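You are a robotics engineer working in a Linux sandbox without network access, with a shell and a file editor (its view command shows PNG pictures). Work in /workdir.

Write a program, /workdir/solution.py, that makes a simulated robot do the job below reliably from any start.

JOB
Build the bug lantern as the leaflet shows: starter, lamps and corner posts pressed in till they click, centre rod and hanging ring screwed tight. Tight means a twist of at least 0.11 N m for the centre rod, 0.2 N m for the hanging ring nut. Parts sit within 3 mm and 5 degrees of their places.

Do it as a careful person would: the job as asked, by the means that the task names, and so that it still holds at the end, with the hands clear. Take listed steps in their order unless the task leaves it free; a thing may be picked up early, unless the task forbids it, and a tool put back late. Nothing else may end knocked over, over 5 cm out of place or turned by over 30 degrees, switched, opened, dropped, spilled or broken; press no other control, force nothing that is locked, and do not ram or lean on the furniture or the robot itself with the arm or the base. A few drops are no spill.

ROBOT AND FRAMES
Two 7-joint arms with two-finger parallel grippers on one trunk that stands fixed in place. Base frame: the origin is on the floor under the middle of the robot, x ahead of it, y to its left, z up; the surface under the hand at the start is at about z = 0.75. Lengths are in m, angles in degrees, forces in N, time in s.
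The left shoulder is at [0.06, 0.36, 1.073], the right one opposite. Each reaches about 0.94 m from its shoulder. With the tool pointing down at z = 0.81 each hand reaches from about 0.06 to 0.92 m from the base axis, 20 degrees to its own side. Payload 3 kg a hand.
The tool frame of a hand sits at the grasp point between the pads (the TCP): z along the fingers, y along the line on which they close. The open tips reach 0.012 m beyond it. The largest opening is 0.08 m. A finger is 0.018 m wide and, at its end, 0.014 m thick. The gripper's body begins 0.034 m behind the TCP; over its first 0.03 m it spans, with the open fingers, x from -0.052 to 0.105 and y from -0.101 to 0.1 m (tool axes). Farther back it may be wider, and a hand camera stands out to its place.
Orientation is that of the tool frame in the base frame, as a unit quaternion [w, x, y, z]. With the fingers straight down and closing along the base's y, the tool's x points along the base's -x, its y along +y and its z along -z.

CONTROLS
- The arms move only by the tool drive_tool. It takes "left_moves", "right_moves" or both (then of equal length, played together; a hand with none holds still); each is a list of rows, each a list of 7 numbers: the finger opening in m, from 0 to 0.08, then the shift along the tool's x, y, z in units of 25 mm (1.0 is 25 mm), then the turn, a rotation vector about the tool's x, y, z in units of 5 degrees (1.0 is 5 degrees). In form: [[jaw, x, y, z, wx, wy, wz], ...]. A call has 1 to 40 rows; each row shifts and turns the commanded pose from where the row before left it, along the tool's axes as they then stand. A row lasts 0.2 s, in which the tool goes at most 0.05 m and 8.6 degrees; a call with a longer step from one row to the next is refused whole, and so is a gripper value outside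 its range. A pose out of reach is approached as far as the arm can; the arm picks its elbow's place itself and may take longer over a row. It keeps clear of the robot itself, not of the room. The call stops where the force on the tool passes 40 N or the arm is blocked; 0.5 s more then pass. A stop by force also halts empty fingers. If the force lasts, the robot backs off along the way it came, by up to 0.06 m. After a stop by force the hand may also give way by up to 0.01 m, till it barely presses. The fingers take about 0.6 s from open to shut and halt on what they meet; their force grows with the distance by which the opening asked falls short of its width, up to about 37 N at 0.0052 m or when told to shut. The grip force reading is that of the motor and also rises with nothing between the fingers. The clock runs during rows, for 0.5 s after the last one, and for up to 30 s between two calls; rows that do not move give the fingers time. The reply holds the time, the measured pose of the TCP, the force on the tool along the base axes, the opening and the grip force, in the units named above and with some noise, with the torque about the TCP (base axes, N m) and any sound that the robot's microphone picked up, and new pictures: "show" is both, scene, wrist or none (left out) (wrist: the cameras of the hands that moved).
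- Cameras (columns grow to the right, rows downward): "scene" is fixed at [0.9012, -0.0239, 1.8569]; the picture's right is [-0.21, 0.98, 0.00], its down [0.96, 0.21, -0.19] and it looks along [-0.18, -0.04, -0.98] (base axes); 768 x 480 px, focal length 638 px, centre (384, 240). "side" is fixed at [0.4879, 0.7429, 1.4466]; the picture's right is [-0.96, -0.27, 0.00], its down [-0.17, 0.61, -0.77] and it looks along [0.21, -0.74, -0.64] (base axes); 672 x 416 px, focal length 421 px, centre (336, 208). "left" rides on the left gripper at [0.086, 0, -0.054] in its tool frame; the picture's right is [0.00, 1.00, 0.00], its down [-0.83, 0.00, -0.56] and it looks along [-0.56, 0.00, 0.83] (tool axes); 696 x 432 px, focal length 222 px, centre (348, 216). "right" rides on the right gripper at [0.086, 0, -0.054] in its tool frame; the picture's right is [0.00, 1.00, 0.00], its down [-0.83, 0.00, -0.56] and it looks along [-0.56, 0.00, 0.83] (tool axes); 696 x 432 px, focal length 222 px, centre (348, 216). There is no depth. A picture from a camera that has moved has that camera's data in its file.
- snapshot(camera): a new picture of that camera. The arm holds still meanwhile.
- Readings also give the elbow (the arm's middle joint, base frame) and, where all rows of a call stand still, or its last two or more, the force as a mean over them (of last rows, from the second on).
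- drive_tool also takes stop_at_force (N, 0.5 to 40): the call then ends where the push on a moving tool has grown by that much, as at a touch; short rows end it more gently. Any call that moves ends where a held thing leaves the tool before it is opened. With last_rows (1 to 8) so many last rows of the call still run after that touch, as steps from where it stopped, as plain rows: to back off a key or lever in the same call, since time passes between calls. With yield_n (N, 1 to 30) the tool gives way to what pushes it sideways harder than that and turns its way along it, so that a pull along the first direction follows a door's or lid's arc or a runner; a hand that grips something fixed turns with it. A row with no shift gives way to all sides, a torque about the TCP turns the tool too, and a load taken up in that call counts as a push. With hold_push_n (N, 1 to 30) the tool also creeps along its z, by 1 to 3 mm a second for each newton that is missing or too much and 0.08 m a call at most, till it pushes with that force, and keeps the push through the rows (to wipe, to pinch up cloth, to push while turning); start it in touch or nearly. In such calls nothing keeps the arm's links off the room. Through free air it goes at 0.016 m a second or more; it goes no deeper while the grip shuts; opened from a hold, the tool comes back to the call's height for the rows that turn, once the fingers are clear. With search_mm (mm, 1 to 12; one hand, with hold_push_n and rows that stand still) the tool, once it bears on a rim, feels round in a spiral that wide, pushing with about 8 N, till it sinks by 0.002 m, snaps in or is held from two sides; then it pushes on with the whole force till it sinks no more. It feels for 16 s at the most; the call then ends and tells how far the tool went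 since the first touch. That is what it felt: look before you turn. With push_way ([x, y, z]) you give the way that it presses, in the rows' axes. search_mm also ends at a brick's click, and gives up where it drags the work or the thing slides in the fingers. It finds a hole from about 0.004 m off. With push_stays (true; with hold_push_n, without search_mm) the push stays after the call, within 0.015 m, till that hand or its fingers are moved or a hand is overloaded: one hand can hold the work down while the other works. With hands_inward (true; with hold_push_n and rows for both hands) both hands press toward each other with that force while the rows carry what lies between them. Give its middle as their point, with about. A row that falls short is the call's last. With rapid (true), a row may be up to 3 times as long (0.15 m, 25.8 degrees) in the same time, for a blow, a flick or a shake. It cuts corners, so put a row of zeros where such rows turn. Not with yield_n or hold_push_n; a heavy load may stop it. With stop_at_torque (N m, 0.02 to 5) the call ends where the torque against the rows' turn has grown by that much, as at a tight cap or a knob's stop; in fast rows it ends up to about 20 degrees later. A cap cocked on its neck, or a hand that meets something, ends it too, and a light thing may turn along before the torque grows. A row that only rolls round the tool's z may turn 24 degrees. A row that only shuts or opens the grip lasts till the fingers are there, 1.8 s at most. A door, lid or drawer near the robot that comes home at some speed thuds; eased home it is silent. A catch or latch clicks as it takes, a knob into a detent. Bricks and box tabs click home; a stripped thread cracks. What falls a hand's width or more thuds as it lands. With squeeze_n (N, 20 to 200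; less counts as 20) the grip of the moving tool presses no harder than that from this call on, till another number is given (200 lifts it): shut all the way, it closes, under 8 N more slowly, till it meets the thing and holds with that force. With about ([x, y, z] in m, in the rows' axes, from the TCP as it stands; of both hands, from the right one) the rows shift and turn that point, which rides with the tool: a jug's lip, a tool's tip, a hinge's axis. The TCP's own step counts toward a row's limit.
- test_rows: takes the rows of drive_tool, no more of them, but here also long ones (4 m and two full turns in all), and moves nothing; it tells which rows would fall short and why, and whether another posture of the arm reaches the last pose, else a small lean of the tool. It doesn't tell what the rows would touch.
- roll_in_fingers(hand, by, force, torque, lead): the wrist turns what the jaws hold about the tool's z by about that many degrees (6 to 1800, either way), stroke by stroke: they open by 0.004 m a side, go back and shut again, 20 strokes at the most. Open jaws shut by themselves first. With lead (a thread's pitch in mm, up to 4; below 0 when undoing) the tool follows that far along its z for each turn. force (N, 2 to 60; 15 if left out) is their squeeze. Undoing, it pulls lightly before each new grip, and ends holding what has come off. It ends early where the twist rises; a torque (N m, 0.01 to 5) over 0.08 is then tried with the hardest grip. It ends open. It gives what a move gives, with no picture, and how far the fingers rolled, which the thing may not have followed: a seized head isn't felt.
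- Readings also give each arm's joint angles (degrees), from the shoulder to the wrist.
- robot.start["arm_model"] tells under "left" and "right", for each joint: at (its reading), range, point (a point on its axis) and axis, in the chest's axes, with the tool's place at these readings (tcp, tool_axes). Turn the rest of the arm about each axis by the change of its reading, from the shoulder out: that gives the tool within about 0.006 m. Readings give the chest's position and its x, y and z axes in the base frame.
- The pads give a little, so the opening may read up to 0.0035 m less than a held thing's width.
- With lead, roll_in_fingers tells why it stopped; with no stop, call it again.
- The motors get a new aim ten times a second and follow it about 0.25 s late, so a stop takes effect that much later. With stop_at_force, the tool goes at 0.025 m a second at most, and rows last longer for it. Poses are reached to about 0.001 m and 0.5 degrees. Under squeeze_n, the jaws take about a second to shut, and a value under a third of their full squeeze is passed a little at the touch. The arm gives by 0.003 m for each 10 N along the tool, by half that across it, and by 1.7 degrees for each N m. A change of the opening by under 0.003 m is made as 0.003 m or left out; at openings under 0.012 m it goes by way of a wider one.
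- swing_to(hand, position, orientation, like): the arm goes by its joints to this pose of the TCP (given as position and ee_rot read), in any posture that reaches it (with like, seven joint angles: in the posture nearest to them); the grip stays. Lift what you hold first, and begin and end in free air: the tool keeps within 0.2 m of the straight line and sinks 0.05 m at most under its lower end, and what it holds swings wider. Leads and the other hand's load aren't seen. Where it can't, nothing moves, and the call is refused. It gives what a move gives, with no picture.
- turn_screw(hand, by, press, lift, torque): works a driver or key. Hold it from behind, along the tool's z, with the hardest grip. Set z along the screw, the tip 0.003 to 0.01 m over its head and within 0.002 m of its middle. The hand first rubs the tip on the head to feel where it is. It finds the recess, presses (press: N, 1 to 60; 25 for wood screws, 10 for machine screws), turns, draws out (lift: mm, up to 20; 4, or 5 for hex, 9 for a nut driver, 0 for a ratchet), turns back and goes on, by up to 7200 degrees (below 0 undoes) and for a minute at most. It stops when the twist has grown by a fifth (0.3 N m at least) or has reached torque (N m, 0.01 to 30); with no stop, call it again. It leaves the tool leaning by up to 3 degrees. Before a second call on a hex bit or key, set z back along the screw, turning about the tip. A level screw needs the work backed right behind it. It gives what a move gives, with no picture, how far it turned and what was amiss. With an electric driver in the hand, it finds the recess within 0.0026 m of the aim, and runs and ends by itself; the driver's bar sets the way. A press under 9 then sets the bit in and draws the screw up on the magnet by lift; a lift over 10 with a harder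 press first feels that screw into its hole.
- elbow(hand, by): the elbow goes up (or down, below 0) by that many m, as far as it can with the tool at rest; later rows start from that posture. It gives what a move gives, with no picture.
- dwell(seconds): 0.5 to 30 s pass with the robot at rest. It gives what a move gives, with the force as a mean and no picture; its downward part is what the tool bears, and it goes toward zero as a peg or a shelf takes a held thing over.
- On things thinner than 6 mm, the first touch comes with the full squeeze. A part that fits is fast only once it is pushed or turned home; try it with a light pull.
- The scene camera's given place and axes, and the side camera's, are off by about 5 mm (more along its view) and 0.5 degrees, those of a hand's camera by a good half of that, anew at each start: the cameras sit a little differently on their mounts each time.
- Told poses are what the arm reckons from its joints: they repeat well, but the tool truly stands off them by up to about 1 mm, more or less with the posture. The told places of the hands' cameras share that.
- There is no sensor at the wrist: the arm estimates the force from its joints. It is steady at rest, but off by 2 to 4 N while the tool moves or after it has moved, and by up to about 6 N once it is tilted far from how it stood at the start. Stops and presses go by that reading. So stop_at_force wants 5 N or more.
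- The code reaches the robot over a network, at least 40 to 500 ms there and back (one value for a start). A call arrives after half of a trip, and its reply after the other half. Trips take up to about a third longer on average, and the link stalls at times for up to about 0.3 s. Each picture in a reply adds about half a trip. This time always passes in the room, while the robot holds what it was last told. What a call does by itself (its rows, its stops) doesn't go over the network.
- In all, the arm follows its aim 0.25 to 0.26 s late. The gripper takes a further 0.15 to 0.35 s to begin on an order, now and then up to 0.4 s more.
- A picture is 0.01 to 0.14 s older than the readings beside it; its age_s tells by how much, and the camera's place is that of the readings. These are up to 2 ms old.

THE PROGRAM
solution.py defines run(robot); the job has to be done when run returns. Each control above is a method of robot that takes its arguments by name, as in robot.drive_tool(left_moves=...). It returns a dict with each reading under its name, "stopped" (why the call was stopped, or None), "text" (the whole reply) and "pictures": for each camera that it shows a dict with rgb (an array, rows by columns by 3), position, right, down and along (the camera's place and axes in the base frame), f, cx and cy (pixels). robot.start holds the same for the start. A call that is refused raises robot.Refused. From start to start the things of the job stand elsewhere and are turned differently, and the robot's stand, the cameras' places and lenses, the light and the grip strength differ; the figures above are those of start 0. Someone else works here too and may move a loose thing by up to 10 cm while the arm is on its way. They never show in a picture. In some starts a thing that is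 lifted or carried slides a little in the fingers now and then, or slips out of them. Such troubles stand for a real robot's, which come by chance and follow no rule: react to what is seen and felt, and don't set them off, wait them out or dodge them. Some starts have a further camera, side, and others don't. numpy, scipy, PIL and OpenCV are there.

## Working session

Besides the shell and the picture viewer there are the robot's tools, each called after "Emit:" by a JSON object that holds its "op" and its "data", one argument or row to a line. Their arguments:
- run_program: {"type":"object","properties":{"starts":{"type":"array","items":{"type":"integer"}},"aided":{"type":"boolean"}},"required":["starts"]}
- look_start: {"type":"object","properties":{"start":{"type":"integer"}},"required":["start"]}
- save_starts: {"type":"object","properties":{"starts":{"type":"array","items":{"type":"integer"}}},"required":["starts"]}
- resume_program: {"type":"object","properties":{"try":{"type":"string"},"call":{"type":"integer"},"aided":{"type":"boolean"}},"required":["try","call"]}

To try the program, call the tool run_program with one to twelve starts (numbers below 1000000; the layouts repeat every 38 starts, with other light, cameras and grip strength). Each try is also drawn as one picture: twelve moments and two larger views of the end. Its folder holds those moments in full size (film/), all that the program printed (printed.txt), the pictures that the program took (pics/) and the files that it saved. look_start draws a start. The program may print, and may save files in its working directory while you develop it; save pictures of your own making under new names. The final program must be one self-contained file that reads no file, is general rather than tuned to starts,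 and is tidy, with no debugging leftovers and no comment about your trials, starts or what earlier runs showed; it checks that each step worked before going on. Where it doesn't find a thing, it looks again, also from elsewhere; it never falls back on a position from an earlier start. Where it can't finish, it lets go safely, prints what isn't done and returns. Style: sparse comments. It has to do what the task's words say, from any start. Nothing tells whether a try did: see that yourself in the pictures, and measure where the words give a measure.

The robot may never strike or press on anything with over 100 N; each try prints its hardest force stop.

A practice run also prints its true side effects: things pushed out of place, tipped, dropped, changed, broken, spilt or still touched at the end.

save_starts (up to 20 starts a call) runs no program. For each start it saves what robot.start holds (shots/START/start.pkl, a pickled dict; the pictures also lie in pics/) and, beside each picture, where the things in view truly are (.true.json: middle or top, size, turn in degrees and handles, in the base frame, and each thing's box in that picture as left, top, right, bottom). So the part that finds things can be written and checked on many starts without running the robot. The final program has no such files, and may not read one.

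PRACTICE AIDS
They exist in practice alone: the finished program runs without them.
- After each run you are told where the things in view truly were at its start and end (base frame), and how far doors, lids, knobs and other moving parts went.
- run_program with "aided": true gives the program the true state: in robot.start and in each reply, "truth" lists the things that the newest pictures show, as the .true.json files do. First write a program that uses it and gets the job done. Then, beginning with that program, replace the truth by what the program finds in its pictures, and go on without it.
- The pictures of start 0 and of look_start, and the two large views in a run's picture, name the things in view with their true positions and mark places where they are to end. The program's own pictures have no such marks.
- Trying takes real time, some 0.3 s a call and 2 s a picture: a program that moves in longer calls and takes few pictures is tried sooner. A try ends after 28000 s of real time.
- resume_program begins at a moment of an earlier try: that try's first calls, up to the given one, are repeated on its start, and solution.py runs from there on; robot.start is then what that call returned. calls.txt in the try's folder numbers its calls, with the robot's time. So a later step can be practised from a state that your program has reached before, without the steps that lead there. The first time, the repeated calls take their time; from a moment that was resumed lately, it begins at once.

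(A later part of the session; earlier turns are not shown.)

Emit:
{"op": "run_program", "data": {
  "starts": [304,305,307,308,309,311,317,318,326,332,333,340],
  "aided": true
}}

```text
start 304: the simulator could not run this start; take another

start 305: the program ran to its end; ended at 1809 s after 880 calls; force stops 0; side effects: none; picture: runs/010_start305/film.png
truly, at the start (base frame, m): bug lantern base middle [0.716, 0.094, 0.773], turned -92.0 degrees; guard panel middle [0.668, 0.508, 0.806], turned 0.0 degrees; guard panel middle [0.668, 0.458, 0.806], turned 0.0 degrees; guard panel middle [0.668, 0.408, 0.806], turned 0.0 degrees; guard panel middle [0.668, 0.358, 0.806], turned 0.0 degrees; wire grid middle [0.668, 0.304, 0.804], turned 0.0 degrees; wire grid middle [0.668, 0.254, 0.804], turned 0.0 degrees; lantern roof middle [0.657, -0.124, 0.772], turned 90.0 degrees; corner post middle [0.795, 0.26, 0.814], turned 0.0 degrees; corner post middle [0.795, 0.34, 0.814], turned 0.0 degrees; corner post middle [0.795, 0.42, 0.814], turned 0.0 degrees; corner post middle [0.795, 0.5, 0.814], turned 0.0 degrees; violet lamp middle [0.89, -0.207, 0.758], turned 97.0 degrees; violet lamp middle [0.755, -0.387, 0.758], turned -175.0 degrees; lamp starter middle [0.61, -0.303, 0.771], turned 0.0 degrees; centre rod middle [0.795, -0.223, 0.834], turned 0.0 degrees
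truly, at the end (base frame, m): bug lantern base middle [0.653, 0.095, 0.773], turned -98.0 degrees; guard panel middle [0.589, 0.104, 0.846], turned -99.0 degrees; guard panel middle [0.663, 0.16, 0.846], turned -8.0 degrees; guard panel middle [0.644, 0.03, 0.846], turned -8.0 degrees; guard panel middle [0.719, 0.085, 0.846], turned -98.0 degrees; wire grid middle [0.68, 0.091, 0.83], turned 82.0 degrees; wire grid middle [0.623, 0.099, 0.83], turned 82.0 degrees; lantern roof middle [0.653, 0.095, 0.912], turned 82.0 degrees; corner post middle [0.597, 0.169, 0.84], turned -8.0 degrees; corner post middle [0.709, 0.02, 0.84], turned -8.0 degrees; corner post middle [0.578, 0.039, 0.84], turned -8.0 degrees; corner post middle [0.728, 0.15, 0.84], turned -98.0 degrees; violet lamp middle [0.658, 0.128, 0.833], turned -98.0 degrees; violet lamp middle [0.648, 0.061, 0.833], turned -98.0 degrees; lamp starter middle [0.606, 0.101, 0.797], turned -179.0 degrees; centre rod middle [0.653, 0.095, 0.86], turned 62.0 degrees

start 307: the simulator could not run this start; take another

start 308: the program did not end by itself; ended at 28 s after 14 calls; force stops 0; side effects: none; picture: runs/010_start308/film.png
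truly, at the start (base frame, m): bug lantern base middle [0.756, -0.008, 0.773], turned -92.0 degrees; guard panel middle [0.718, 0.408, 0.806], turned 0.0 degrees; guard panel middle [0.718, 0.358, 0.806], turned 0.0 degrees; guard panel middle [0.718, 0.308, 0.806], turned 0.0 degrees; guard panel middle [0.718, 0.258, 0.806], turned 0.0 degrees; wire grid middle [0.718, 0.204, 0.804], turned 0.0 degrees; wire grid middle [0.718, 0.154, 0.804], turned 0.0 degrees; lantern roof middle [0.735, -0.212, 0.772], turned 0.0 degrees; corner post middle [0.845, 0.16, 0.814], turned 0.0 degrees; corner post middle [0.845, 0.24, 0.814], turned 0.0 degrees; corner post middle [0.845, 0.32, 0.814], turned 0.0 degrees; corner post middle [0.845, 0.4, 0.814], turned 0.0 degrees; violet lamp middle [0.796, -0.487, 0.758], turned 175.0 degrees; violet lamp middle [0.952, -0.419, 0.758], turned -78.0 degrees; lamp starter middle [0.67, -0.405, 0.771], turned 0.0 degrees; centre rod middle [0.855, -0.325, 0.834], turned 0.0 degrees
truly, at the end (base frame, m): bug lantern base middle [0.756, -0.008, 0.773], turned -92.0 degrees; guard panel middle [0.718, 0.408, 0.806], turned 0.0 degrees; guard panel middle [0.718, 0.358, 0.806], turned 0.0 degrees; guard panel middle [0.718, 0.308, 0.806], turned 0.0 degrees; guard panel middle [0.718, 0.258, 0.806], turned 0.0 degrees; wire grid middle [0.718, 0.204, 0.804], turned 0.0 degrees; wire grid middle [0.718, 0.154, 0.804], turned 0.0 degrees; lantern roof middle [0.735, -0.212, 0.772], turned 0.0 degrees; corner post middle [0.845, 0.16, 0.814], turned 0.0 degrees; corner post middle [0.845, 0.24, 0.814], turned 0.0 degrees; corner post middle [0.845, 0.32, 0.814], turned 0.0 degrees; corner post middle [0.845, 0.4, 0.814], turned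 0.0 degrees; violet lamp middle [0.796, -0.487, 0.758], turned 175.0 degrees; violet lamp middle [0.952, -0.419, 0.758], turned -78.0 degrees; lamp starter middle [0.67, -0.405, 0.771], turned 0.0 degrees; centre rod middle [0.855, -0.325, 0.834], turned 0.0 degrees

start 309: the program ran to its end; ended at 3633 s after 1674 calls; force stops 0; side effects: none; picture: runs/010_start309/film.png
truly, at the start (base frame, m): bug lantern base middle [0.736, 0.157, 0.773], turned -83.0 degrees; guard panel middle [0.668, 0.558, 0.806], turned 0.0 degrees; guard panel middle [0.668, 0.508, 0.806], turned 0.0 degrees; guard panel middle [0.668, 0.458, 0.806], turned 0.0 degrees; guard panel middle [0.668, 0.408, 0.806], turned 0.0 degrees; wire grid middle [0.668, 0.354, 0.804], turned 0.0 degrees; wire grid middle [0.668, 0.304, 0.804], turned 0.0 degrees; lantern roof middle [0.685, -0.062, 0.772], turned 0.0 degrees; corner post middle [0.795, 0.31, 0.814], turned 0.0 degrees; corner post middle [0.795, 0.39, 0.814], turned 0.0 degrees; corner post middle [0.795, 0.47, 0.814], turned 0.0 degrees; corner post middle [0.795, 0.55, 0.814], turned 0.0 degrees; violet lamp middle [0.895, -0.125, 0.758], turned -97.0 degrees; violet lamp middle [0.878, -0.186, 0.802], turned -118.0 degrees; lamp starter middle [0.62, -0.255, 0.771], turned 0.0 degrees; centre rod middle [0.805, -0.175, 0.834], turned 0.0 degrees
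truly, at the end (base frame, m): bug lantern base middle [0.664, 0.156, 0.773], turned -111.0 degrees; guard panel middle [0.641, 0.093, 0.846], turned -21.0 degrees; guard panel middle [0.687, 0.217, 0.846], turned -21.0 degrees; guard panel middle [0.708, 0.402, 0.775], turned 0.0 degrees; guard panel middle [0.726, 0.132, 0.846], turned -111.0 degrees; wire grid middle [0.665, 0.351, 0.804], turned -1.0 degrees; wire grid middle [0.664, 0.307, 0.804], turned -1.0 degrees; lantern roof middle [0.662, 0.155, 0.912], turned -21.0 degrees; corner post middle [0.749, 0.194, 0.84], turned -19.0 degrees; corner post middle [0.702, 0.071, 0.84], turned -20.0 degrees; corner post middle [0.578, 0.118, 0.84], turned -21.0 degrees; corner post middle [0.626, 0.241, 0.84], turned -21.0 degrees; violet lamp middle [0.658, -0.239, 0.806], turned -60.0 degrees; violet lamp middle [0.652, 0.124, 0.833], turned -110.0 degrees; lamp starter middle [0.619, 0.173, 0.797], turned 143.0 degrees; centre rod middle [0.664, 0.156, 0.86], turned 49.0 degrees

start 311: the simulator could not run this start; take another

start 317: the program did not end by itself; ended at 31 s after 14 calls; force stops 0; side effects: none; picture: runs/010_start317/film.png
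truly, at the start (base frame, m): bug lantern base middle [0.756, -0.013, 0.773], turned -93.0 degrees; guard panel middle [0.718, 0.408, 0.806], turned 0.0 degrees; guard panel middle [0.718, 0.358, 0.806], turned 0.0 degrees; guard panel middle [0.718, 0.308, 0.806], turned 0.0 degrees; guard panel middle [0.718, 0.258, 0.806], turned 0.0 degrees; wire grid middle [0.718, 0.204, 0.804], turned 0.0 degrees; wire grid middle [0.718, 0.154, 0.804], turned 0.0 degrees; lantern roof middle [0.731, -0.217, 0.772], turned 1.0 degrees; corner post middle [0.845, 0.16, 0.814], turned 0.0 degrees; corner post middle [0.845, 0.24, 0.814], turned 0.0 degrees; corner post middle [0.845, 0.32, 0.814], turned 0.0 degrees; corner post middle [0.845, 0.4, 0.814], turned 0.0 degrees; violet lamp middle [0.9, -0.455, 0.758], turned -105.0 degrees; violet lamp middle [0.913, -0.297, 0.758], turned -103.0 degrees; lamp starter middle [0.669, -0.411, 0.771], turned 1.0 degrees; centre rod middle [0.853, -0.328, 0.834], turned 1.0 degrees
truly, at the end (base frame, m): bug lantern base middle [0.756, -0.013, 0.773], turned -93.0 degrees; guard panel middle [0.718, 0.408, 0.806], turned 0.0 degrees; guard panel middle [0.718, 0.358, 0.806], turned 0.0 degrees; guard panel middle [0.718, 0.308, 0.806], turned 0.0 degrees; guard panel middle [0.718, 0.258, 0.806], turned 0.0 degrees; wire grid middle [0.718, 0.204, 0.804], turned 0.0 degrees; wire grid middle [0.718, 0.154, 0.804], turned 0.0 degrees; lantern roof middle [0.731, -0.217, 0.772], turned 1.0 degrees; corner post middle [0.845, 0.16, 0.814], turned 0.0 degrees; corner post middle [0.845, 0.24, 0.814], turned 0.0 degrees; corner post middle [0.845, 0.32, 0.814], turned 0.0 degrees; corner post middle [0.845, 0.4, 0.814], turned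 0.0 degrees; violet lamp middle [0.9, -0.455, 0.758], turned -105.0 degrees; violet lamp middle [0.913, -0.297, 0.758], turned -103.0 degrees; lamp starter middle [0.669, -0.411, 0.771], turned 1.0 degrees; centre rod middle [0.853, -0.328, 0.834], turned 1.0 degrees

start 318: the simulator could not run this start; take another

start 326: the program ran to its end; ended at 1703 s after 709 calls; force stops 0; side effects: none; picture: runs/010_start326/film.png
truly, at the start (base frame, m): bug lantern base middle [0.727, -0.009, 0.773], turned 85.0 degrees; guard panel middle [0.718, 0.408, 0.806], turned 0.0 degrees; guard panel middle [0.718, 0.358, 0.806], turned 0.0 degrees; guard panel middle [0.718, 0.308, 0.806], turned 0.0 degrees; guard panel middle [0.718, 0.258, 0.806], turned 0.0 degrees; wire grid middle [0.718, 0.204, 0.804], turned 0.0 degrees; wire grid middle [0.718, 0.154, 0.804], turned 0.0 degrees; lantern roof middle [0.729, -0.217, 0.772], turned 0.0 degrees; corner post middle [0.845, 0.16, 0.814], turned 0.0 degrees; corner post middle [0.845, 0.24, 0.814], turned 0.0 degrees; corner post middle [0.845, 0.32, 0.814], turned 0.0 degrees; corner post middle [0.845, 0.4, 0.814], turned 0.0 degrees; violet lamp middle [0.816, -0.388, 0.806], turned 101.0 degrees; violet lamp middle [0.926, -0.458, 0.758], turned 29.0 degrees; lamp starter middle [0.666, -0.411, 0.771], turned 0.0 degrees; centre rod middle [0.85, -0.329, 0.834], turned 0.0 degrees
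truly, at the end (base frame, m): bug lantern base middle [0.702, -0.006, 0.773], turned 90.0 degrees; guard panel middle [0.636, -0.005, 0.846], turned -90.0 degrees; guard panel middle [0.701, 0.06, 0.846], turned 0.0 degrees; guard panel middle [0.702, -0.071, 0.846], turned 0.0 degrees; guard panel middle [0.767, -0.006, 0.846], turned 90.0 degrees; wire grid middle [0.731, -0.006, 0.83], turned -90.0 degrees; wire grid middle [0.673, -0.006, 0.83], turned -90.0 degrees; lantern roof middle [0.701, -0.007, 0.912], turned 0.0 degrees; corner post middle [0.636, -0.072, 0.84], turned 0.0 degrees; corner post middle [0.636, 0.06, 0.84], turned 1.0 degrees; corner post middle [0.768, 0.061, 0.84], turned 0.0 degrees; corner post middle [0.768, -0.071, 0.84], turned -90.0 degrees; violet lamp middle [0.702, 0.028, 0.833], turned -89.0 degrees; violet lamp middle [0.702, -0.04, 0.833], turned -90.0 degrees; lamp starter middle [0.75, -0.006, 0.798], turned 58.0 degrees; centre rod middle [0.702, -0.006, 0.86], turned 60.0 degrees

start 332: the program ran to its end; ended at 1884 s after 784 calls; force stops 1, the hardest at 40 N; side effects: bl ring on the floor; picture: runs/010_start332/film.png
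truly, at the start (base frame, m): bug lantern base middle [0.729, 0.0, 0.773], turned -168.0 degrees; guard panel middle [0.718, 0.408, 0.806], turned 0.0 degrees; guard panel middle [0.718, 0.358, 0.806], turned 0.0 degrees; guard panel middle [0.718, 0.308, 0.806], turned 0.0 degrees; guard panel middle [0.718, 0.258, 0.806], turned 0.0 degrees; wire grid middle [0.718, 0.204, 0.804], turned 0.0 degrees; wire grid middle [0.718, 0.154, 0.804], turned 0.0 degrees; lantern roof middle [0.732, -0.225, 0.772], turned 0.0 degrees; corner post middle [0.845, 0.16, 0.814], turned 0.0 degrees; corner post middle [0.845, 0.24, 0.814], turned 0.0 degrees; corner post middle [0.845, 0.32, 0.814], turned 0.0 degrees; corner post middle [0.845, 0.4, 0.814], turned 0.0 degrees; violet lamp middle [0.925, -0.29, 0.758], turned 87.0 degrees; violet lamp middle [0.957, -0.405, 0.802], turned 54.0 degrees; lamp starter middle [0.669, -0.418, 0.771], turned 0.0 degrees; centre rod middle [0.853, -0.337, 0.834], turned 0.0 degrees
truly, at the end (base frame, m): bug lantern base middle [0.707, -0.006, 0.773], turned -178.0 degrees; guard panel middle [0.641, -0.009, 0.846], turned -88.0 degrees; guard panel middle [0.772, -0.005, 0.846], turned 92.0 degrees; guard panel middle [0.704, 0.06, 0.846], turned 2.0 degrees; guard panel middle [0.71, -0.072, 0.846], turned 2.0 degrees; wire grid middle [0.708, -0.035, 0.83], turned 2.0 degrees; wire grid middle [0.706, 0.023, 0.83], turned 2.0 degrees; lantern roof middle [0.707, -0.006, 0.912], turned 2.0 degrees; corner post middle [0.775, -0.07, 0.84], turned 2.0 degrees; corner post middle [0.639, 0.058, 0.84], turned 2.0 degrees; corner post middle [0.643, -0.074, 0.84], turned 2.0 degrees; corner post middle [0.771, 0.062, 0.84], turned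 2.0 degrees; violet lamp middle [0.673, -0.007, 0.833], turned -178.0 degrees; violet lamp middle [0.741, -0.005, 0.833], turned 1.0 degrees; lamp starter middle [0.705, 0.042, 0.797], turned 115.0 degrees; centre rod middle [0.707, -0.006, 0.86], turned 68.0 degrees

start 333: the simulator could not run this start; take another

start 340: the simulator could not run this start; take another
```

```bash
cd /workdir; ls -la runs/010_*; cat runs/010_start308/printed.txt | tail; tail -5 runs/010_start308/log.txt; df -h /workdir | tail -1
```

```text
runs/010_start304:
total 2656
drwxr-xr-x  4 agent agent    4096 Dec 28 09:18 .
drwxr-xr-x 26 agent agent    4096 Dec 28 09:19 ..
drwxr-xr-x  2 agent agent    4096 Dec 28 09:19 .link
-rw-r--r--  1 agent agent    2466 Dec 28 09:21 log.txt
drwxr-xr-x  2 agent agent    4096 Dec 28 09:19 pics
-rw-r--r--  1 agent agent       0 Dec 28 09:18 printed.txt
-rw-r--r--  1 agent agent   84075 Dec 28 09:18 solution.py
-rw-r--r--  1 agent agent 2611825 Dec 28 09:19 views.pkl

runs/010_start305:
total 90204
drwxr-xr-x  4 agent agent     4096 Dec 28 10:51 .
drwxr-xr-x 26 agent agent     4096 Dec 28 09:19 ..
-rw-r--r--  1 agent agent    20084 Jan  1  1970 calls.txt
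drwxr-xr-x  2 agent agent     4096 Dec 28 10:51 film
-rw-r--r--  1 agent agent  1733059 Jan  1  1970 film.png
-rw-r--r--  1 agent agent   176695 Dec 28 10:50 log.txt
drwxr-xr-x  2 agent agent    20480 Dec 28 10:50 pics
-rw-r--r--  1 agent agent        0 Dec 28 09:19 printed.txt
-rw-r--r--  1 agent agent    84075 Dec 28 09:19 solution.py
-rw-r--r--  1 agent agent 90303834 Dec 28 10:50 views.pkl

runs/010_start307:
total 2636
drwxr-xr-x  4 agent agent    4096 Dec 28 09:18 .
drwxr-xr-x 26 agent agent    4096 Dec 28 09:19 ..
drwxr-xr-x  2 agent agent    4096 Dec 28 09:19 .link
-rw-r--r--  1 agent agent    2357 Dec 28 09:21 log.txt
drwxr-xr-x  2 agent agent    4096 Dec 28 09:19 pics
-rw-r--r--  1 agent agent       0 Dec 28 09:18 printed.txt
-rw-r--r--  1 agent agent   84075 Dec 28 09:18 solution.py
-rw-r--r--  1 agent agent 2588939 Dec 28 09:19 views.pkl

runs/010_start308:
total 4012
drwxr-xr-x  4 agent agent    4096 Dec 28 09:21 .
drwxr-xr-x 26 agent agent    4096 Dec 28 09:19 ..
-rw-r--r--  1 agent agent     269 Jan  1  1970 calls.txt
drwxr-xr-x  2 agent agent    4096 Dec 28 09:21 film
-rw-r--r--  1 agent agent 1280981 Jan  1  1970 film.png
-rw-r--r--  1 agent agent    2326 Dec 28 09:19 log.txt
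drwxr-xr-x  2 agent agent    4096 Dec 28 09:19 pics
-rw-r--r--  1 agent agent       0 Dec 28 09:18 printed.txt
-rw-r--r--  1 agent agent   84075 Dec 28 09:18 solution.py
-rw-r--r--  1 agent agent 2713649 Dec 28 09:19 views.pkl

runs/010_start309:
total 181484
drwxr-xr-x  4 agent agent      4096 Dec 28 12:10 .
drwxr-xr-x 26 agent agent      4096 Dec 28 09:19 ..
-rw-r--r--  1 agent agent     39439 Jan  1  1970 calls.txt
drwxr-xr-x  2 agent agent      4096 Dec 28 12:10 film
-rw-r--r--  1 agent agent   1682895 Jan  1  1970 film.png
-rw-r--r--  1 agent agent    311667 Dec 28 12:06 log.txt
drwxr-xr-x  2 agent agent     36864 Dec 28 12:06 pics
-rw-r--r--  1 agent agent         0 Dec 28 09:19 printed.txt
-rw-r--r--  1 agent agent     84075 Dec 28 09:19 solution.py
-rw-r--r--  1 agent agent 183648395 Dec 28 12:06 views.pkl

runs/010_start311:
total 2832
drwxr-xr-x  4 agent agent    4096 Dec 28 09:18 .
drwxr-xr-x 26 agent agent    4096 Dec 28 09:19 ..
drwxr-xr-x  2 agent agent    4096 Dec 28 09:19 .link
-rw-r--r--  1 agent agent    2342 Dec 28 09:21 log.txt
drwxr-xr-x  2 agent agent    4096 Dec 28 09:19 pics
-rw-r--r--  1 agent agent       0 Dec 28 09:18 printed.txt
-rw-r--r--  1 agent agent   84075 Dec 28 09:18 solution.py
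-rw-r--r--  1 agent agent 2790606 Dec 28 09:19 views.pkl

runs/010_start317:
total 4040
drwxr-xr-x  4 agent agent    4096 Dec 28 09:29 .
drwxr-xr-x 26 agent agent    4096 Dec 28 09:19 ..
-rw-r--r--  1 agent agent     269 Jan  1  1970 calls.txt
drwxr-xr-x  2 agent agent    4096 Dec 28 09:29 film
-rw-r--r--  1 agent agent 1405772 Jan  1  1970 film.png
-rw-r--r--  1 agent agent    2335 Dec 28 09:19 log.txt
drwxr-xr-x  2 agent agent    4096 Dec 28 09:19 pics
-rw-r--r--  1 agent agent       0 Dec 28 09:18 printed.txt
-rw-r--r--  1 agent agent   84075 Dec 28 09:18 solution.py
-rw-r--r--  1 agent agent 2615738 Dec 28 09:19 views.pkl

runs/010_start318:
total 2776
drwxr-xr-x  4 agent agent    4096 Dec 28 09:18 .
drwxr-xr-x 26 agent agent    4096 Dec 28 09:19 ..
drwxr-xr-x  2 agent agent    4096 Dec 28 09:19 .link
-rw-r--r--  1 agent agent    2361 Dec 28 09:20 log.txt
drwxr-xr-x  2 agent agent    4096 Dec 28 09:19 pics
-rw-r--r--  1 agent agent       0 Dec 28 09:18 printed.txt
-rw-r--r--  1 agent agent   84075 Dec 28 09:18 solution.py
-rw-r--r--  1 agent agent 2735840 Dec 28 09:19 views.pkl

runs/010_start326:
total 70812
drwxr-xr-x  4 agent agent     4096 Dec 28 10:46 .
drwxr-xr-x 26 agent agent     4096 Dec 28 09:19 ..
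-rw-r--r--  1 agent agent    16114 Jan  1  1970 calls.txt
drwxr-xr-x  2 agent agent     4096 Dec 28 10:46 film
-rw-r--r--  1 agent agent  1877416 Jan  1  1970 film.png
-rw-r--r--  1 agent agent   132497 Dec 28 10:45 log.txt
drwxr-xr-x  2 agent agent    16384 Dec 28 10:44 pics
-rw-r--r--  1 agent agent        0 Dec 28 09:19 printed.txt
-rw-r--r--  1 agent agent    84075 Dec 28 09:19 solution.py
-rw-r--r--  1 agent agent 70355175 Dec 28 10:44 views.pkl

runs/010_start332:
total 80840
drwxr-xr-x  4 agent agent     4096 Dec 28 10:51 .
drwxr-xr-x 26 agent agent     4096 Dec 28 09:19 ..
-rw-r--r--  1 agent agent    17928 Jan  1  1970 calls.txt
drwxr-xr-x  2 agent agent     4096 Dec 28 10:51 film
-rw-r--r--  1 agent agent  1878866 Jan  1  1970 film.png
-rw-r--r--  1 agent agent   172394 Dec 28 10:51 log.txt
drwxr-xr-x  2 agent agent    16384 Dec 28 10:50 pics
-rw-r--r--  1 agent agent        0 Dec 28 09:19 printed.txt
-rw-r--r--  1 agent agent    84075 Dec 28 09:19 solution.py
-rw-r--r--  1 agent agent 80580355 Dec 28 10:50 views.pkl

runs/010_start333:
total 2616
drwxr-xr-x  4 agent agent    4096 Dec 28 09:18 .
drwxr-xr-x 26 agent agent    4096 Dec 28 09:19 ..
drwxr-xr-x  2 agent agent    4096 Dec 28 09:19 .link
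-rw-r--r--  1 agent agent    2355 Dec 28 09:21 log.txt
drwxr-xr-x  2 agent agent    4096 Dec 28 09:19 pics
-rw-r--r--  1 agent agent       0 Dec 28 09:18 printed.txt
-rw-r--r--  1 agent agent   84075 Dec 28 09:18 solution.py
-rw-r--r--  1 agent agent 2571599 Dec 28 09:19 views.pkl

runs/010_start340:
total 2396
drwxr-xr-x  4 agent agent    4096 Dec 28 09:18 .
drwxr-xr-x 26 agent agent    4096 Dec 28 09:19 ..
drwxr-xr-x  2 agent agent    4096 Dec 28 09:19 .link
-rw-r--r--  1 agent agent    2317 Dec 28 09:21 log.txt
drwxr-xr-x  2 agent agent    4096 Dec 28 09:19 pics
-rw-r--r--  1 agent agent       0 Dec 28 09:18 printed.txt
-rw-r--r--  1 agent agent   84075 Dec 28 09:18 solution.py
-rw-r--r--  1 agent agent 2343497 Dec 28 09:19 views.pkl
   72    28   14   seek base 0.89 [754.3  -7.3 748.6] z[  1   1 100] yaw -91.6 ERR [-1.4  1.  -2.4] tilt 1.1/0 yaw -91.6/-92.0
   73    28   14   refit base 0.91 [757.6  -7.  749.9] z[  0   0 100] yaw -91.6 ERR [ 1.6  1.  -1.1] tilt 0.0/0 yaw -91.6/-92.0
   82    28   16   refit base 0.85 [754.7  -6.8 749.6] z[  0   0 100] yaw -91.4 ERR [-1.3  1.2 -1.4] tilt 0.0/0 yaw -91.4/-92.0
   82    28   16 mount left [0.16, 2.0, 2.07, 0.12, -0.03, 0.08]
   82    28   16 mount right [2.76, 1.52, 4.15, -0.06, 0.16, -0.03]
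/dev/vda        252G  2.8G   79G   4% /
```

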